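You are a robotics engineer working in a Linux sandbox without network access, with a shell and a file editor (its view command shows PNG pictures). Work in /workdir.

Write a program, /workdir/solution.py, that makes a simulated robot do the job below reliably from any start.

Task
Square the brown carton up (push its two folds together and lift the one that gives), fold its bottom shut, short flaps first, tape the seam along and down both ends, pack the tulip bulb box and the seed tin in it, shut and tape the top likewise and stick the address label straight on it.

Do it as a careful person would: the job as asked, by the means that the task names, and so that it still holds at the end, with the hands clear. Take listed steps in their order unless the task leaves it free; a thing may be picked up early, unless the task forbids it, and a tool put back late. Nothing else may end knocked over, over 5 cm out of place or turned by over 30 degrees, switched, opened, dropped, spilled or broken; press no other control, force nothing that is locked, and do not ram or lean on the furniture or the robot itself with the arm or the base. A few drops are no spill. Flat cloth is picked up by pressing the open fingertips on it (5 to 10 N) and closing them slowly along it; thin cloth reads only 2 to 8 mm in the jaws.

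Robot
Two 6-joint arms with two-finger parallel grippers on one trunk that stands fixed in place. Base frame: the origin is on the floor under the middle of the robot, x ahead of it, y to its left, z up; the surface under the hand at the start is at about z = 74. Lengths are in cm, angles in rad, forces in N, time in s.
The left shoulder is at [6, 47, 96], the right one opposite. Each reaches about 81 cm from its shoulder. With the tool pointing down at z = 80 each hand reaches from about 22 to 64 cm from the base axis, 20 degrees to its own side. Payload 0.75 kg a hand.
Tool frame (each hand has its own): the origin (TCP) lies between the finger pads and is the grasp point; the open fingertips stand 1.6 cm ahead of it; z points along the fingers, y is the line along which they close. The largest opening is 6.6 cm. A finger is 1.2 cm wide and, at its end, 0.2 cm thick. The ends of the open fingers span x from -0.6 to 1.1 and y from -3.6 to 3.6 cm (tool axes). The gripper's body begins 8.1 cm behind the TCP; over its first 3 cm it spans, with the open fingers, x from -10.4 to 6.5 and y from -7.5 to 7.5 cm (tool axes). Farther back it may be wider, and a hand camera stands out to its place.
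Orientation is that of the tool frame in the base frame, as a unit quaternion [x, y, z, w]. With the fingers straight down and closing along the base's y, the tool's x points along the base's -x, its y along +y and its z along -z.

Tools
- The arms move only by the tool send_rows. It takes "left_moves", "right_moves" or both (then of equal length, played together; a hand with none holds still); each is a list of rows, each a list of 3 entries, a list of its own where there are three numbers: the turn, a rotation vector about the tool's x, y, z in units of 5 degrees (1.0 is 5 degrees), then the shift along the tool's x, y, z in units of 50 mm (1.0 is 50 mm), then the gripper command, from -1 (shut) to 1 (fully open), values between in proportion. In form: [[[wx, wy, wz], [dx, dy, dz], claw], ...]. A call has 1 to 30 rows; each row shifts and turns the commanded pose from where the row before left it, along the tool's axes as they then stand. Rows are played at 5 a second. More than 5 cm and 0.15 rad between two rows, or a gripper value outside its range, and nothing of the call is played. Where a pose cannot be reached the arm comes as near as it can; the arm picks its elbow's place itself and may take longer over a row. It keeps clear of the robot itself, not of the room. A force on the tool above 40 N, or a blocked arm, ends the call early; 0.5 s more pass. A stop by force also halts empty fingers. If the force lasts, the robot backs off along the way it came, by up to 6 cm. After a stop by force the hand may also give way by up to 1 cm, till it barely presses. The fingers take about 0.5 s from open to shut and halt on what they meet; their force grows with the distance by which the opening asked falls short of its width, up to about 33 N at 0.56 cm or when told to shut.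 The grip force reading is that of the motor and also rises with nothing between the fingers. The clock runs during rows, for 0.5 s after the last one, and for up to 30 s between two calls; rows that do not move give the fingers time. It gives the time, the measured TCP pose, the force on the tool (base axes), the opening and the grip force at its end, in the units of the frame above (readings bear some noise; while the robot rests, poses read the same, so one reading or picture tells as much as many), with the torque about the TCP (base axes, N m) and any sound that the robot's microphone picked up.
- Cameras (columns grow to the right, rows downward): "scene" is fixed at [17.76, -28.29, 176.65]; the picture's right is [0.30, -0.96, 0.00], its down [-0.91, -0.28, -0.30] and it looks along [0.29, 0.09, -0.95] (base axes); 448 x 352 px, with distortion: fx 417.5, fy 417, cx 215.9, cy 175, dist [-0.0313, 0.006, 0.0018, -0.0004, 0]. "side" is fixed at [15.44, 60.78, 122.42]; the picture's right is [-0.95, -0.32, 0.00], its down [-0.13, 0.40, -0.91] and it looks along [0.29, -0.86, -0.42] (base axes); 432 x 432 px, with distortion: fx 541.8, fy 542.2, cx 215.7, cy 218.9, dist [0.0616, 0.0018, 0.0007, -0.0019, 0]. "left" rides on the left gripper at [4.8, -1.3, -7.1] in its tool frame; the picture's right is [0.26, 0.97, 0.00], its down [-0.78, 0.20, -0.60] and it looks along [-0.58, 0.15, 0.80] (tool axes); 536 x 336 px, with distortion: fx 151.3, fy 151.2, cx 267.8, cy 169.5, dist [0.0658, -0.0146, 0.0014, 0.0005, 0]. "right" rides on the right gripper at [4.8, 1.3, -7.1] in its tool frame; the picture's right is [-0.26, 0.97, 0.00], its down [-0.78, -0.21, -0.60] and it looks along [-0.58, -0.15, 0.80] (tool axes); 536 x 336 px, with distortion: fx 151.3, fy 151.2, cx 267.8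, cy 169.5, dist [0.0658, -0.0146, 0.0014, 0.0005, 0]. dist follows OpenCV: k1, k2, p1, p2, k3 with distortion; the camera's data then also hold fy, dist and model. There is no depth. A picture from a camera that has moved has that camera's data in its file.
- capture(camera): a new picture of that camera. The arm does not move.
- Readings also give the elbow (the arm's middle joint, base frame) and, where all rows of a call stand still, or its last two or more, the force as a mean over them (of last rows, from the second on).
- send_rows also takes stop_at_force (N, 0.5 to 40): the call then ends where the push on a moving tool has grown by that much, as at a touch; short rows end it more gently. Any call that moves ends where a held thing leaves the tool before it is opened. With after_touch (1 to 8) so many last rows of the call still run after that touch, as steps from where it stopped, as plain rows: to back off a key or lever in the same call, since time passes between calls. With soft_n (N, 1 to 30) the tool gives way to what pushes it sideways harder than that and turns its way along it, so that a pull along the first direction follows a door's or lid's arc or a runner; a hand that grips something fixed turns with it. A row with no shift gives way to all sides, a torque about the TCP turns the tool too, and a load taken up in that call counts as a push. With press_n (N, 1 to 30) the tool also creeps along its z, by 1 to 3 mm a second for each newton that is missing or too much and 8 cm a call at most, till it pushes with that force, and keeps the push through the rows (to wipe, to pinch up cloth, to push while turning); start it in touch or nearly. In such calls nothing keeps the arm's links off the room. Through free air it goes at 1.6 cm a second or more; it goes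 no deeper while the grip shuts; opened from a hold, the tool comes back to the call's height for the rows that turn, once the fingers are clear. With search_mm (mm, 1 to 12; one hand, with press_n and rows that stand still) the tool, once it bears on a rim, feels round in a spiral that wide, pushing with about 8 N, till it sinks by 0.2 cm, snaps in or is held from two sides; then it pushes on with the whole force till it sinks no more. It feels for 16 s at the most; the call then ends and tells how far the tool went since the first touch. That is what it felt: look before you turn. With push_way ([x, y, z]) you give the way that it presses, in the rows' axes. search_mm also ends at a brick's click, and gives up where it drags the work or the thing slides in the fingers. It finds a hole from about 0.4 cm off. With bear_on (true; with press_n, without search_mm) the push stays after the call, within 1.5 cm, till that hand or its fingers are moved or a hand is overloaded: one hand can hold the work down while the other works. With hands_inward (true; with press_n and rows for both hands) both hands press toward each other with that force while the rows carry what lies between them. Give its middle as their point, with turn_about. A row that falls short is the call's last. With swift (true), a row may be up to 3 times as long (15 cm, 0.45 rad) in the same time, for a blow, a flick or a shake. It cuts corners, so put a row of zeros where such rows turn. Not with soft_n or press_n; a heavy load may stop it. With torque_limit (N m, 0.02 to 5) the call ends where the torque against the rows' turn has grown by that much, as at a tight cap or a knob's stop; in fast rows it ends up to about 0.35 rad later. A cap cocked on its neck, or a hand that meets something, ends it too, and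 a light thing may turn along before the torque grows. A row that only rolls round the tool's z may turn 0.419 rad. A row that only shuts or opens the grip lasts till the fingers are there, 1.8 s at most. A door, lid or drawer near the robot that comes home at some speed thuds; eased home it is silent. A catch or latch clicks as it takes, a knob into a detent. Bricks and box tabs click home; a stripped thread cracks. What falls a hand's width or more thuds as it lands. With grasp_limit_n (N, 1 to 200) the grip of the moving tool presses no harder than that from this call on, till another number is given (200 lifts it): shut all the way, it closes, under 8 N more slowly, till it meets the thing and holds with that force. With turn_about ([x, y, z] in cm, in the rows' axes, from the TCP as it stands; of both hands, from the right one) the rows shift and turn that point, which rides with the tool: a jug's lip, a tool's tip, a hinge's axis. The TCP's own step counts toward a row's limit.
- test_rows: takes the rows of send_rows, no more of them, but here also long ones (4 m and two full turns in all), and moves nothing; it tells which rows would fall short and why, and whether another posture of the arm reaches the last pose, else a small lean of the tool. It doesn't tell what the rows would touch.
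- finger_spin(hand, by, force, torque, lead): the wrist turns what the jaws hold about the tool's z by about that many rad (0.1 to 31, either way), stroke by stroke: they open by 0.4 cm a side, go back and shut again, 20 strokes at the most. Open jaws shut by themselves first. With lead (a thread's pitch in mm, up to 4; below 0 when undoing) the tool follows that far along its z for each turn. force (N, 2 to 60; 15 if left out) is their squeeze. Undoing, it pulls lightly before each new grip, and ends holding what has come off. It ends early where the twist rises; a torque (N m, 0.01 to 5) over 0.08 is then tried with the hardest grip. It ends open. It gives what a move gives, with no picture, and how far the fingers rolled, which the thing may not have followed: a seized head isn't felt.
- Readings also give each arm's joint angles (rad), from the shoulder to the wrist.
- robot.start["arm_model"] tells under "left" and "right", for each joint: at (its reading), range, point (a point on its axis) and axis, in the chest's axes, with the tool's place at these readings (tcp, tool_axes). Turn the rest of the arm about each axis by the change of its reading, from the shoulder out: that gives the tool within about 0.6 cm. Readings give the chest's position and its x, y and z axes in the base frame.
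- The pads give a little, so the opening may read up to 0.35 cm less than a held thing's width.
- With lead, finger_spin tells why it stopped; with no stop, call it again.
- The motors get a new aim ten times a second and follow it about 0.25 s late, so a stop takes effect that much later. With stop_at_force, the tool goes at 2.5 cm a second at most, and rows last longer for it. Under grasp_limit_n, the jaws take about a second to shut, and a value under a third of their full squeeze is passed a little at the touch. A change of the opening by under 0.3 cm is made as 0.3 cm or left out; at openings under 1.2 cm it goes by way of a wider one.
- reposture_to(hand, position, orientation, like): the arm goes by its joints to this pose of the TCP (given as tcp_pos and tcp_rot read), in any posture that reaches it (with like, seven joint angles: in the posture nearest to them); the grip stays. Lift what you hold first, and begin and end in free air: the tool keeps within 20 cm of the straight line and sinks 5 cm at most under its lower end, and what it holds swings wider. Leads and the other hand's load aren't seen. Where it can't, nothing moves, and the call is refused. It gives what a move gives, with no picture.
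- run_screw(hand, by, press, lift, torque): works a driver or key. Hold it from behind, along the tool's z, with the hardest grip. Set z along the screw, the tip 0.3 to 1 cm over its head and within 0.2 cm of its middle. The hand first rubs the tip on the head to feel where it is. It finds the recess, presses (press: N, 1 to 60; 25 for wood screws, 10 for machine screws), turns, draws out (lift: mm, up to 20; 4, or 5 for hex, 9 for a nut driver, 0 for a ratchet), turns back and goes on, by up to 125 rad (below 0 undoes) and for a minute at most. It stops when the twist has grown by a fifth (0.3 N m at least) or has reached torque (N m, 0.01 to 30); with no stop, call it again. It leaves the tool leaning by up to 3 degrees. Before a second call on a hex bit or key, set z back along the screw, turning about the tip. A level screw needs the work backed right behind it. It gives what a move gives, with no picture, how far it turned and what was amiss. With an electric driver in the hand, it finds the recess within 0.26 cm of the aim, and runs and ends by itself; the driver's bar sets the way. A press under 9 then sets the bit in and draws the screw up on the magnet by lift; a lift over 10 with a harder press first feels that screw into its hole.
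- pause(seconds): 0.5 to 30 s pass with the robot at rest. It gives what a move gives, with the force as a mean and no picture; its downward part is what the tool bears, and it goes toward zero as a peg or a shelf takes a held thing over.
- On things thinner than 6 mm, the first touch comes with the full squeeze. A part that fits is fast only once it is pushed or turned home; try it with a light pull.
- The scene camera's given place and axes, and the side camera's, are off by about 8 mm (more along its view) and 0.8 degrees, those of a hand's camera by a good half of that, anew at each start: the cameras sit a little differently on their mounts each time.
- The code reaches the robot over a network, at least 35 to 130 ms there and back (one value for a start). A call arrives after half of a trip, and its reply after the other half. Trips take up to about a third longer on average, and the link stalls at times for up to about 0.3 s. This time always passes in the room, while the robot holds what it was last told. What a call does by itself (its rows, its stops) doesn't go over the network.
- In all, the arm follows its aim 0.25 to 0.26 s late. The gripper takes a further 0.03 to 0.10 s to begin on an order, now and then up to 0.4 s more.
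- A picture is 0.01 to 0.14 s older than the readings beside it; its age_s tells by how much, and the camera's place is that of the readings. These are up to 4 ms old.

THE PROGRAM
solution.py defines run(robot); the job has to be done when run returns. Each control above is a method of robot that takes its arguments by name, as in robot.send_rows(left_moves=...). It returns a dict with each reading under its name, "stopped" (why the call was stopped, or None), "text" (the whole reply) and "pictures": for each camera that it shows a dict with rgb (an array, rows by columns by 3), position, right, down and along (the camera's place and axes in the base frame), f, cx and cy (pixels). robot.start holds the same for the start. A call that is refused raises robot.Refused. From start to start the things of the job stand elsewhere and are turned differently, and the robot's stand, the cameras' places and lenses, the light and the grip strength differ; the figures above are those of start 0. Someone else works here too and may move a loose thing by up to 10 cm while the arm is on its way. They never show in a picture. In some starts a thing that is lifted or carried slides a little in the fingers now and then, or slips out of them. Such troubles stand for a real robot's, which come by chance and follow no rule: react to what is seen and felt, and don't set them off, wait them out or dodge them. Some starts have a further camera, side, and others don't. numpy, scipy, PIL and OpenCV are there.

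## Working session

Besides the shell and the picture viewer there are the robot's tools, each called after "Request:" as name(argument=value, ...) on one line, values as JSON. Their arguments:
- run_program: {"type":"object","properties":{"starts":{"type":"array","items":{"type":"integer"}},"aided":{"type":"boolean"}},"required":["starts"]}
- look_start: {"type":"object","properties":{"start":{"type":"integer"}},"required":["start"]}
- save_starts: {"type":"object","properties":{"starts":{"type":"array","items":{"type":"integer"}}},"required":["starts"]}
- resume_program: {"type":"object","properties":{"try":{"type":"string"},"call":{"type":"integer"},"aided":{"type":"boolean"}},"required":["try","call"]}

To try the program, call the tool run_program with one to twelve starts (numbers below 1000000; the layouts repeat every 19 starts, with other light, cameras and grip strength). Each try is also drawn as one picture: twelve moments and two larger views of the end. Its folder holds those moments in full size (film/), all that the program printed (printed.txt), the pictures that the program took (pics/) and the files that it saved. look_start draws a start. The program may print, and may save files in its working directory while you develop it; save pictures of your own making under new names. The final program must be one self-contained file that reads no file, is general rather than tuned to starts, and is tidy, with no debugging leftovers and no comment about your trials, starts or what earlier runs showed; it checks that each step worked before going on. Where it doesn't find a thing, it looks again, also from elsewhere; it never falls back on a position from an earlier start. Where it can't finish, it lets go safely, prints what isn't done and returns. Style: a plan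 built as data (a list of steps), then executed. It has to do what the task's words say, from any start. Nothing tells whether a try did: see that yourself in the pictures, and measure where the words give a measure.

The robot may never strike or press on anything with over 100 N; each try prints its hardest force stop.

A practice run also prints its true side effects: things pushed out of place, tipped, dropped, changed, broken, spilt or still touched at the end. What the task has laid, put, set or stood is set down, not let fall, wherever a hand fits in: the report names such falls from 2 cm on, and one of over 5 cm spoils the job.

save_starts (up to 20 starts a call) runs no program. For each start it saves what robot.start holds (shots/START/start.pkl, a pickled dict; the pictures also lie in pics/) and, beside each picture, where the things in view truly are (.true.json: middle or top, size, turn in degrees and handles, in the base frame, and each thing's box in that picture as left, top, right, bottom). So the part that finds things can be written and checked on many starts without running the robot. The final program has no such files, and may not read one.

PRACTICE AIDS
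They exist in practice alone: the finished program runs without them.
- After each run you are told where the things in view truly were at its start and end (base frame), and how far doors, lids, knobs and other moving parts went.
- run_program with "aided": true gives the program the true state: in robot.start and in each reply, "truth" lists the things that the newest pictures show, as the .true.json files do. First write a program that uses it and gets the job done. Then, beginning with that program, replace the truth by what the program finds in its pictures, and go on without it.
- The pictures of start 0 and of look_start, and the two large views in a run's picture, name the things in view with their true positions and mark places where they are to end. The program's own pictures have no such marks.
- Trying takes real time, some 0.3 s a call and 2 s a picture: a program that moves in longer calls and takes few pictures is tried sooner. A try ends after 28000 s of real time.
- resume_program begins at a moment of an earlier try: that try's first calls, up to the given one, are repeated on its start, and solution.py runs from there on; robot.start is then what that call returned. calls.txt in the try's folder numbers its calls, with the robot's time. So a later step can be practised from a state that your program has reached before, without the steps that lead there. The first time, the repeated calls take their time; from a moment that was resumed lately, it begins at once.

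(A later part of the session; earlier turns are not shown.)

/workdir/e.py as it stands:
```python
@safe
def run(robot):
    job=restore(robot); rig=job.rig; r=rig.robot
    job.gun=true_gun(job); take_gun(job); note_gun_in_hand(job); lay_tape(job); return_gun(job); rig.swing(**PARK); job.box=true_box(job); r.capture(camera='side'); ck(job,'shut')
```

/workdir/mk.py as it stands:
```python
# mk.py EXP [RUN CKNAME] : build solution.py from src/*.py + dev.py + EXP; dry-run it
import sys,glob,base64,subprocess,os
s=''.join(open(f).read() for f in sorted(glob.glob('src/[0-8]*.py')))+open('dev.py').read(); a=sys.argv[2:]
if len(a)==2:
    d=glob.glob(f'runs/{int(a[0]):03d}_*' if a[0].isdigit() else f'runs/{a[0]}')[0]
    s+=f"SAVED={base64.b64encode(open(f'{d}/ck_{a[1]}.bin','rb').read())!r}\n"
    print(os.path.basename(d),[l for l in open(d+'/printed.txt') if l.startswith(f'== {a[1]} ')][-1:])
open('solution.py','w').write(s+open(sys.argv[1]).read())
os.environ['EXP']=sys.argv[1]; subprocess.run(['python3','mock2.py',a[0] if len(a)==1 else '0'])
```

```bash
cd /workdir && ls -la . src && wc -l src/*.py dev.py mock2.py mk.py
```

```text
.:
total 304
drwxr-xr-x  8 agent agent  4096 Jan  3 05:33 .
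drwxr-xr-x 22 root  root   4096 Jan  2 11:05 ..
-rw-r--r--  1 agent agent   790 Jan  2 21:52 a1.py
-rw-r--r--  1 agent agent  3429 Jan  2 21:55 a2.py
-rw-r--r--  1 agent agent   266 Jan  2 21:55 a3.py
-rw-r--r--  1 agent agent  2107 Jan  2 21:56 a4.py
-rw-r--r--  1 agent agent   950 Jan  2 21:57 a5.py
-rw-r--r--  1 agent agent  1707 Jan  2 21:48 body.py
-rw-r--r--  1 agent agent   130 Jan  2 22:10 core.py
-rw-r--r--  1 agent agent  8707 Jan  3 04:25 dev.py
-rw-r--r--  1 agent agent   251 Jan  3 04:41 e.py
-rw-r--r--  1 agent agent  2204 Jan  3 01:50 e_close.py
-rw-r--r--  1 agent agent  2458 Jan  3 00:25 e_flaps.py
-rw-r--r--  1 agent agent  1671 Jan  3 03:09 e_label0.py
-rw-r--r--  1 agent agent  1297 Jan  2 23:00 e_long.py
-rw-r--r--  1 agent agent  2331 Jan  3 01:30 e_spread.py
-rw-r--r--  1 agent agent  3053 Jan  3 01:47 e_spread2.py
-rw-r--r--  1 agent agent  1632 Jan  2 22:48 e_square.py
-rw-r--r--  1 agent agent  1951 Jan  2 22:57 e_stand.py
-rw-r--r--  1 agent agent  1929 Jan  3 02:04 e_tape0.py
-rw-r--r--  1 agent agent  1415 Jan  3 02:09 e_tape1.py
-rw-r--r--  1 agent agent  1903 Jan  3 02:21 e_tape2.py
-rw-r--r--  1 agent agent  1533 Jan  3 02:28 e_tape3.py
-rw-r--r--  1 agent agent   646 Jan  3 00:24 fv.py
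-rw-r--r--  1 agent agent  1490 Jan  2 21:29 lay.py
-rw-r--r--  1 agent agent  1073 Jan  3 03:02 lay2.py
-rw-r--r--  1 agent agent  1477 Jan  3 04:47 lay3.py
-rw-r--r--  1 agent agent  9277 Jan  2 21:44 lib0.py
-rw-r--r--  1 agent agent   666 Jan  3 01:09 mk.py
-rw-r--r--  1 agent agent  2526 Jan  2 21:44 mock.py
-rw-r--r--  1 agent agent  3582 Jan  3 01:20 mock2.py
drwxr-xr-x  2 agent agent  4096 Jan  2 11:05 pics
-rw-r--r--  1 agent agent  5706 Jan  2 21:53 reg.py
drwxr-xr-x 83 agent agent  4096 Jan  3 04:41 runs
drwxr-xr-x 21 agent agent  4096 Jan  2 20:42 shots
-rw-r--r--  1 agent agent 58463 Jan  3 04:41 solution.py
drwxr-xr-x  2 agent agent  4096 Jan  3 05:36 src
drwxr-xr-x  3 agent agent  4096 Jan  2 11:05 start0
-rw-r--r--  1 agent agent   414 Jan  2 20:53 sv.py
-rw-r--r--  1 agent agent   627 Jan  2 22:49 t1.py
-rw-r--r--  1 agent agent  1186 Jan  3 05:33 t10.py
-rw-r--r--  1 agent agent  1033 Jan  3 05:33 t11.py
-rw-r--r--  1 agent agent   256 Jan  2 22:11 t2.py
-rw-r--r--  1 agent agent   989 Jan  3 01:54 t3.py
-rw-r--r--  1 agent agent   663 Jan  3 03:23 t4.py
-rw-r--r--  1 agent agent   531 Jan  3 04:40 t5.py
-rw-r--r--  1 agent agent  1432 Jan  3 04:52 t6.py
-rw-r--r--  1 agent agent  1676 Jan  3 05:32 t7.py
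-rw-r--r--  1 agent agent   376 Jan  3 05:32 t8.py
-rw-r--r--  1 agent agent   944 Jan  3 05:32 t9.py
-rw-r--r--  1 agent agent   800 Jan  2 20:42 tools_m.py
drwxr-xr-x  2 agent agent  4096 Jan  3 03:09 v
-rw-r--r--  1 agent agent  1773 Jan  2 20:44 vt.py

src:
total 92
drwxr-xr-x 2 agent agent  4096 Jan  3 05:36 .
drwxr-xr-x 8 agent agent  4096 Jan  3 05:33 ..
-rw-r--r-- 1 agent agent  6314 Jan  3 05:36 10_geometry.py
-rw-r--r-- 1 agent agent 11422 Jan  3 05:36 20_rig.py
-rw-r--r-- 1 agent agent 12118 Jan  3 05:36 30_camera.py
-rw-r--r-- 1 agent agent  5392 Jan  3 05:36 35_fit.py
-rw-r--r-- 1 agent agent  3922 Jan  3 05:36 40_things.py
-rw-r--r-- 1 agent agent  6249 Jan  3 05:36 45_job.py
-rw-r--r-- 1 agent agent  7654 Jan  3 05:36 55_square.py
-rw-r--r-- 1 agent agent  5458 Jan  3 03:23 60_close.py
-rw-r--r-- 1 agent agent  4481 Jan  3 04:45 65_tape.py
-rw-r--r-- 1 agent agent  3726 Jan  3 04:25 70_pack.py
-rw-r--r-- 1 agent agent  2022 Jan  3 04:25 75_label.py
  208 src/10_geometry.py
  233 src/20_rig.py
  249 src/30_camera.py
   90 src/35_fit.py
   96 src/40_things.py
  125 src/45_job.py
  157 src/55_square.py
  128 src/60_close.py
  112 src/65_tape.py
   84 src/70_pack.py
   61 src/75_label.py
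  126 dev.py
   45 mock2.py
    9 mk.py
 1723 total
```

```bash
cd /workdir && cat src/10_geometry.py src/20_rig.py
```

```text
"""Pack a carton with two soft arms: square it, shut and tape it, fill it, label it.

Lengths are in cm, forces in N; angles are in degrees wherever a pose is written down.
"""
import re
from collections import namedtuple
from functools import cached_property
from itertools import product

import cv2
import numpy as np
from scipy import ndimage
from scipy.optimize import least_squares
from scipy.spatial import ConvexHull
from scipy.spatial.transform import Rotation

# ---------------------------------------------------------------- geometry

X, Y, Z = np.eye(3)
rad, deg, norm = np.radians, np.degrees, np.linalg.norm
HANDS = ("left", "right")
TABLE = 74.0
FINGERTIP = 1.6  # how far the fingertips stand ahead of the TCP

Pose = namedtuple("Pose", "p R")


class Trouble(Exception):
    """A step did not work."""


class Stopped(Trouble):
    """The robot ended a move early."""


def vec(*values):
    return np.array(values, float)


def unit(v):
    return np.asarray(v, float) / norm(v)


def skew(v):
    return np.cross(np.eye(3), v)


def rot(rotvec):
    return cv2.Rodrigues(np.asarray(rotvec, float))[0]


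def rotvec(R):
    return Rotation.from_matrix(R).as_rotvec()


def turn(axis, degrees):
    return rot(rad(degrees) * axis)


def sin(degrees):
    return np.sin(rad(degrees))


def cos(degrees):
    return np.cos(rad(degrees))


def heading(azimuth):
    return vec(cos(azimuth), sin(azimuth), 0)


def azimuth(v):
    return deg(np.arctan2(v[1], v[0]))


def wrap(angle, period=360.0):
    return (angle + period / 2) % period - period / 2


def aim(az, pitch, roll=0.0):
    """Tool pointing along az, pitch below level; at roll 0 the jaws close level, bulky side up."""
    return turn(Z, az) @ turn(Y, 90 + pitch) @ turn(Z, roll)


def frame(z, x):
    z = unit(z)
    x = unit(x - z * (x @ z))
    return np.column_stack([x, np.cross(z, x), z])


def tip(p, R):
    """The TCP pose that puts the middle of the fingertips at p."""
    return Pose(p - FINGERTIP * R[:, 2], R)


def tip_of(pose):
    return pose.p + FINGERTIP * pose.R[:, 2]


def shifted(pose, by):
    return Pose(pose.p + by, pose.R)


def between(a, b, s):
    return Pose(a.p + s * (b.p - a.p), a.R @ rot(s * rotvec(a.R.T @ b.R)))


def gap(a, b):
    """Distance (cm) and angle (rad) between two poses."""
    return norm(b.p - a.p), norm(rotvec(a.R.T @ b.R))


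class Place:
    """A level frame: s runs along its yaw, t to the left of that, z up."""

    def __init__(self, p, yaw):
        self.p, self.yaw, self.R = vec(*p), yaw, turn(Z, yaw)

    def way(self, s=0, t=0, z=0):
        return self.R @ vec(s, t, z)

    def at(self, s=0, t=0, z=0):
        return self.p + self.way(s, t, z)

    def moved(self, s=0, t=0, z=0, yaw=0):
        return Place(self.at(s, t, z), self.yaw + yaw)

    def toward(self, other, share):
        return Place(self.p + share * (other.p - self.p), self.yaw + share * wrap(other.yaw - self.yaw))

    def local(self, points):
        return (points - self.p) @ self.R

    def world(self, points):
        return points @ self.R.T + self.p

    def pose(self, pose):
        return Pose(self.world(pose.p), self.R @ pose.R)

    def tool(self, s, t, z, az, pitch, roll=0):
        """The TCP pose with the fingertips at a point of this frame, aimed in this frame."""
        return tip(self.at(s, t, z), aim(self.yaw + az, pitch, roll))


# ---------------------------------------------------------------- kinematics

SHOULDER = {"left": vec(6, 47, 96), "right": vec(6, -47, 96)}
JOINT_SIGN = {"left": vec(-1, 1, 1, -1, 1, -1), "right": np.ones(6)}
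JOINT_LOW = vec(-3.054, -1.815, 0.35, -3.054, -1.832, -3.054)
JOINT_HIGH = vec(3.054, 1.221, 3.106, 3.054, 2.199, 3.054)
UPPER_ARM, FOREARM, HAND = vec(5.955, 0, 30), 30.0, 20.0
STIFFNESS = vec(43, 265, 227, 10.4, 37.1, 10.4)  # N m / rad
FRICTION = rad(vec(0.1, 0.75, 0.55, 0.2, 0.25, 0.2))  # how far a joint rests short of its aim
SAG = rad(vec(0, 0.9, 0.5, 0, 0, 0))


def chain(hand, q):
    """The tool's pose and each joint's point and axis."""
    p, R, joints = SHOULDER[hand], np.eye(3), []
    links = (0 * X, UPPER_ARM, FOREARM * X, 0 * X, 0 * X, HAND * X)
    for axis, angle, link in zip((Z, Y, Y, X, Y, X), q - vec(0, 0, np.pi / 2, 0, 0, 0), links):
        joints.append((p, R @ axis))
        R = R @ rot(angle * axis)
        p = p + R @ link
    return Pose(p, R @ turn(Y, 90)), joints


def forward(hand, q):
    return chain(hand, q)[0]


def jacobian(hand, q):
    pose, joints = chain(hand, q)
    return np.column_stack([np.r_[skew(axis) @ (pose.p - p), axis] for p, axis in joints])


def postures(hand, pose):
    """Both sets of joint angles that give this pose, or nearly; none if it is well out of reach."""
    w = pose.p - HAND * pose.R[:, 2] - SHOULDER[hand]
    upper, bend, d = norm(UPPER_ARM), np.arctan2(UPPER_ARM[0], UPPER_ARM[2]), norm(w)
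    if not 8 < d < upper + FOREARM + 1.5:
        return []
    d = min(d, upper + FOREARM - 1e-6)
    q0 = np.arctan2(w[1], w[0])
    q1 = np.arctan2(norm(w[:2]), w[2]) - np.arccos((upper**2 + d**2 - FOREARM**2) / (2 * upper * d)) - bend
    q2 = np.pi + bend - np.arccos((upper**2 + FOREARM**2 - d**2) / (2 * upper * FOREARM))
    M = (rot(q0 * Z) @ rot((q1 + q2 - np.pi / 2) * Y)).T @ pose.R @ turn(Y, -90)
    q3, q4, q5 = np.arctan2(M[1, 0], -M[2, 0]), np.arccos(np.clip(M[0, 0], -1, 1)), np.arctan2(M[0, 1], M[0, 2])
    flip = wrap(vec(q3, q5) + np.pi, 2 * np.pi)
    return [vec(q0, q1, q2, q3, q4, q5), vec(q0, q1, q2, flip[0], -q4, flip[1])]


def inverse(hand, pose, near):
    """The joint angles for this pose that follow on from near, or None."""
    found = [near + wrap(q - near, 2 * np.pi) for q in postures(hand, pose)]
    return min(found, key=lambda q: np.abs(q - near).sum(), default=None)


def raised(hand, q, height=106):
    """The posture with the shoulder lifted till the hand is high above all things."""
    pose = forward(hand, q)
    lift = (height - tip_of(pose)[2]) / norm((pose.p - SHOULDER[hand])[:2])
    return q - vec(0, np.clip(lift, 0, min(0.7, q[1] - JOINT_LOW[1] - 0.1)), 0, 0, 0, 0)


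def room(q):
    """How far (rad) the nearest joint limit is, or the straight wrist, where the arm loses an axis."""
    return -9.0 if q is None else min((q - JOINT_LOW).min(), (JOINT_HIGH - q).min(), abs(q[4]) - 0.1)


# ---------------------------------------------------------------- moving the arms

PARK = {"left": vec(-0.35, -0.85, 2.25, 0, 1.55, -0.35), "right": vec(-0.8, -0.75, 2.15, 0, 1.55, -0.8)}


class Arm:
    """One arm: what calibration found out about it, and what it was last told."""

    lever = np.zeros(3)  # where the push acts, in the tool's frame
    heft = np.zeros(3)  # weight times lever of what is held, in the tool's frame

    def __init__(self, hand, reading):
        self.hand = hand
        self.offset = np.zeros(6)  # true joint angles less their readings
        self.base = np.zeros(3)  # shift of the whole arm
        self.mount = np.zeros(6)  # shift and turn of its camera, in the camera's axes
        self.grip = 1.0
        self.push = np.zeros(3)  # force that the tool is to exert
        self.adrift = True  # in a posture that straight moves may not get out of
        self.restart(reading)

    def restart(self, reading):
        """Take up from where the arm has come to rest."""
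        self.read(reading)
        self.goal, self.sent = self.q.copy(), forward(self.hand, self.q)
        self.drag, self.trim = np.zeros(6), np.zeros(6)

    def read(self, reading):
        self.q = np.delete(reading[self.hand + "_joint angles"], 2) * JOINT_SIGN[self.hand]
        self.force = vec(*reading[self.hand + "_ft_force"])
        self.width = reading[self.hand + "_gripper_width"]

    def true(self, q):
        return shifted(forward(self.hand, q + self.offset), self.base)

    @property
    def pose(self):
        return self.true(self.q)

    @property
    def target(self):
        return self.true(self.goal)

    def solve(self, pose, near):
        q = inverse(self.hand, shifted(pose, -self.base), near + self.offset)
        return None if q is None else q - self.offset

    def leeway(self, q, path):
        """The least room to the joint limits along a path begun in posture q."""
        least = room(q)
        for a, b in zip(path, path[1:]):
            count = int(max(vec(*gap(a, b)) / (3, 0.1))) + 1
            for i in range(1, count + 1):
                before, q = q, self.solve(between(a, b, i / count), q)
                if q is None:
                    return -9.0
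                least = min(least, room(q), 0.6 - np.abs(q - before).max())
        return least

    def posture(self, path):
        """The leeway and joint angles of the best posture to begin a path in."""
        options = [q - self.offset for q in postures(self.hand, shifted(path[0], -self.base))]
        rated = [(self.leeway(q, path), q) for q in options]
        return max(rated, key=lambda r: min(r[0], 0.15) - 0.01 * np.abs(r[1] - self.goal).sum(), default=(-9.0, None))

    def order(self, goal):
        """The pose to command so that the joints get to goal, given friction and the push."""
        self.drag = np.clip(self.drag + (goal - self.goal) / FRICTION.clip(rad(0.2)), -1, 1)
        self.goal = goal
        R = forward(self.hand, goal).R
        wrench = np.r_[self.push, skew(R @ self.lever) @ self.push + skew(R @ self.heft) @ Z]
        give = jacobian(self.hand, goal).T @ wrench / 100 / STIFFNESS
        q = goal - SAG + FRICTION * self.drag + self.trim + give
        return forward(self.hand, np.clip(q, JOINT_LOW + 0.005, JOINT_HIGH - 0.005))

    def row(self, pose, grip):
        before = self.sent
        self.sent = pose = between(before, pose, 1 / max(1, *vec(*gap(before, pose)) / (4.95, 0.149)))
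        spin, shift = rotvec(before.R.T @ pose.R), before.R.T @ (pose.p - before.p)
        return [(spin / rad(5)).tolist(), (shift / 5).tolist(), float(np.clip(grip, -1, 1))]


class Rig:
    """Moves both arms through true poses."""

    def __init__(self, robot):
        self.robot = robot
        self.arms = {hand: Arm(hand, robot.start) for hand in HANDS}
        self.left, self.right = self.arms.values()
        self.heard, self.moves = "", 0

    def note(self, reading, hands):
        self.moves += 1
        self.heard += " ".join(re.findall(r"heard: (.*)", reading["text"])) + " "
        for arm in self.arms.values():
            arm.read(reading)
        if reading["stopped"]:
            for hand in hands:
                self.arms[hand].restart(reading)
            raise Stopped(reading["stopped"])

    def send(self, orders, **options):
        """Command equally long lists of (pose, grip); take up again after a row that fell a little short."""
        done, count, misses = 0, min(map(len, orders.values())), 0
        while done < count:
            batch = {hand: orders[hand][done:done + 30] for hand in orders}
            moves = {hand + "_moves": [self.arms[hand].row(*order) for order in batch[hand]] for hand in batch}
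            reading = self.robot.send_rows(**moves, **options)
            self.note(reading, batch)
            short = re.findall(r"(left|right) hand out of reach.*?row (\d+)", reading["text"])
            played = min([int(row) for _, row in short] + [30, count - done])
            for hand in batch if short else ():
                self.arms[hand].sent = batch[hand][played - 1][0]
            for hand, _ in short:
                self.arms[hand].sent, self.arms[hand].adrift = forward(hand, self.arms[hand].q), True
            done, misses = done + played, misses + bool(short)
            if misses > 4 or any(gap(self.arms[hand].sent, batch[hand][played - 1][0])[0] > 4 for hand, _ in short):
                for arm in map(self.arms.get, batch):
                    arm.goal = arm.q.copy()
                raise Stopped(f"the {short[0][0]} hand fell short")

    def play(self, tracks, hold=0, push=None, grip=None, **options):
        """Play equally long lists of joint angles, changing over to the given pushes and grips on the way."""
        arms = [self.arms[hand] for hand in tracks]
        orders, count = {arm.hand: [(arm.sent, arm.grip)] for arm in arms}, len(tracks[arms[0].hand])
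        for i in range(count):
            for arm in arms:
                arm.push = arm.push + ((push or {}).get(arm.hand, arm.push) - arm.push) / (count - i)
                arm.grip = arm.grip + ((grip or {}).get(arm.hand, arm.grip) - arm.grip) / (count - i)
            legs = [(orders[arm.hand][-1][0], arm.order(tracks[arm.hand][i])) for arm in arms]
            parts = int(max(max(vec(*gap(*leg)) / (4.9, 0.147)) for leg in legs)) + 1
            for arm, leg in zip(arms, legs):
                orders[arm.hand] += [(between(*leg, (k + 1) / parts), arm.grip) for k in range(parts)]
        self.send({hand: rows[1:] + rows[-1:] * hold for hand, rows in orders.items()}, **options)

    def move(self, step=3.0, swing=0.11, left=None, right=None, **options):
        """Go straight through a pose or list of poses, by step cm and swing rad a row at most."""
        paths = {hand: [self.arms[hand].target] + ([path] if isinstance(path, Pose) else list(path))
                 for hand, path in zip(HANDS, (left, right)) if path is not None}
        tracks = {hand: [self.arms[hand].goal] for hand in paths}
        for i in range(min(map(len, paths.values())) - 1):
            count = int(max(max(vec(*gap(*path[i:i + 2])) / (step, swing)) for path in paths.values()) + 0.999)
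            for hand, path in paths.items():
                for k in range(max(count, 1)):
                    q = self.arms[hand].solve(between(*path[i:i + 2], (k + 1) / max(count, 1)), tracks[hand][-1])
                    if room(q) < -0.16:
                        raise Trouble(f"the {hand} hand cannot reach {path[i + 1].p.round()}")
                    tracks[hand].append(q)
        self.play({hand: track[1:] for hand, track in tracks.items()}, **options)

    def swing(self, **goals):
        """Go by the joints to these angles."""
        tracks = {}
        for hand, q in goals.items():
            arm = self.arms[hand]
            arm.trim = np.zeros(6)
            if arm.adrift or q[4] * arm.goal[4] < 0:
                self.reposture(arm, q)
            else:
                tracks[hand] = (arm.goal, q)
        if tracks:
            count = 1
            for hand, (a, b) in tracks.items():
                way = [forward(hand, q) for q in np.linspace(a, b, 9)]
                need = [8 * max(vec(*gap(*leg)) / (4.4, 0.135)) for leg in zip(way, way[1:])]
                count = max(count, int(max(*need, np.abs(b - a).max() / 0.2)) + 1)
            self.play({hand: np.linspace(a, b, count + 1)[1:] for hand, (a, b) in tracks.items()})

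    def reposture(self, arm, q):
        arm.sent = arm.order(q)
        try:
            reading = self.robot.reposture_to(
                hand=arm.hand, position=arm.sent.p.tolist(),
                orientation=Rotation.from_matrix(arm.sent.R).as_quat().tolist(),
                like=np.insert(q * JOINT_SIGN[arm.hand], 2, 0).tolist())
        except self.robot.Refused as refusal:
            arm.restart(self.robot.pause(seconds=0.5))
            raise Trouble(f"the {arm.hand} arm cannot change its posture: {refusal}") from None
        arm.adrift = False
        self.note(reading, [arm.hand])

    def fly(self, **paths):
        """Go by the joints to the first pose of each path, in a posture that can follow the rest."""
        goals = {}
        for hand, path in paths.items():
            path = [path] if isinstance(path, Pose) else list(path)
            leeway, goals[hand] = self.arms[hand].posture(path)
            if leeway < -0.16:
                raise Trouble(f"the {hand} hand cannot work at {path[0].p.round()}")
        self.vault(**goals)

    def vault(self, **goals):
        """Go to these joint angles by way of a safe height."""
        for stage in ({hand: raised(hand, self.arms[hand].goal) for hand in goals},
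                      {hand: raised(hand, q) for hand, q in goals.items()}, goals):
            self.swing(**{hand: q for hand, q in stage.items() if np.abs(q - self.arms[hand].goal).max() > 0.03})

    def park(self, *hands):
        self.vault(**{hand: PARK[hand] for hand in hands or HANDS})

    def touch(self, hand, goal, force=5):
        """Feel the way toward goal; tell whether the tool met something."""
        try:
            self.move(step=0.25, stop_at_force=force, **{hand: goal})
        except Stopped:
            return True
        return False

    def stay(self, *hands, rows=1, **options):
        self.play({hand: [self.arms[hand].goal] * rows for hand in hands}, **options)

    def press(self, rows=2, **pushes):
        self.stay(*pushes, rows=rows, push=pushes)

    def jaws(self, rows=3, limit=None, **grips):
        for hand, grip in grips.items():
            self.arms[hand].grip = grip
        self.stay(*grips, rows=rows, **({} if limit is None else {"grasp_limit_n": limit}))

    def settle(self, *hands, within=0.15, tries=3):
        """In free air, take out what friction has left of the last move."""
        for _ in range(tries):
            off = [hand for hand in hands if gap(self.arms[hand].pose, self.arms[hand].target)[0] > within]
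            if not off:
                return
            for arm in map(self.arms.get, off):
                error = arm.goal - arm.q
                way = np.where(np.abs(error) > rad(0.08), np.sign(error), 0)
                arm.drag = np.where(way != 0, way, arm.drag)
                arm.trim = np.clip(arm.trim + 0.8 * error * np.abs(way), -rad(1.5), rad(1.5))
            self.stay(*off, rows=2)
```

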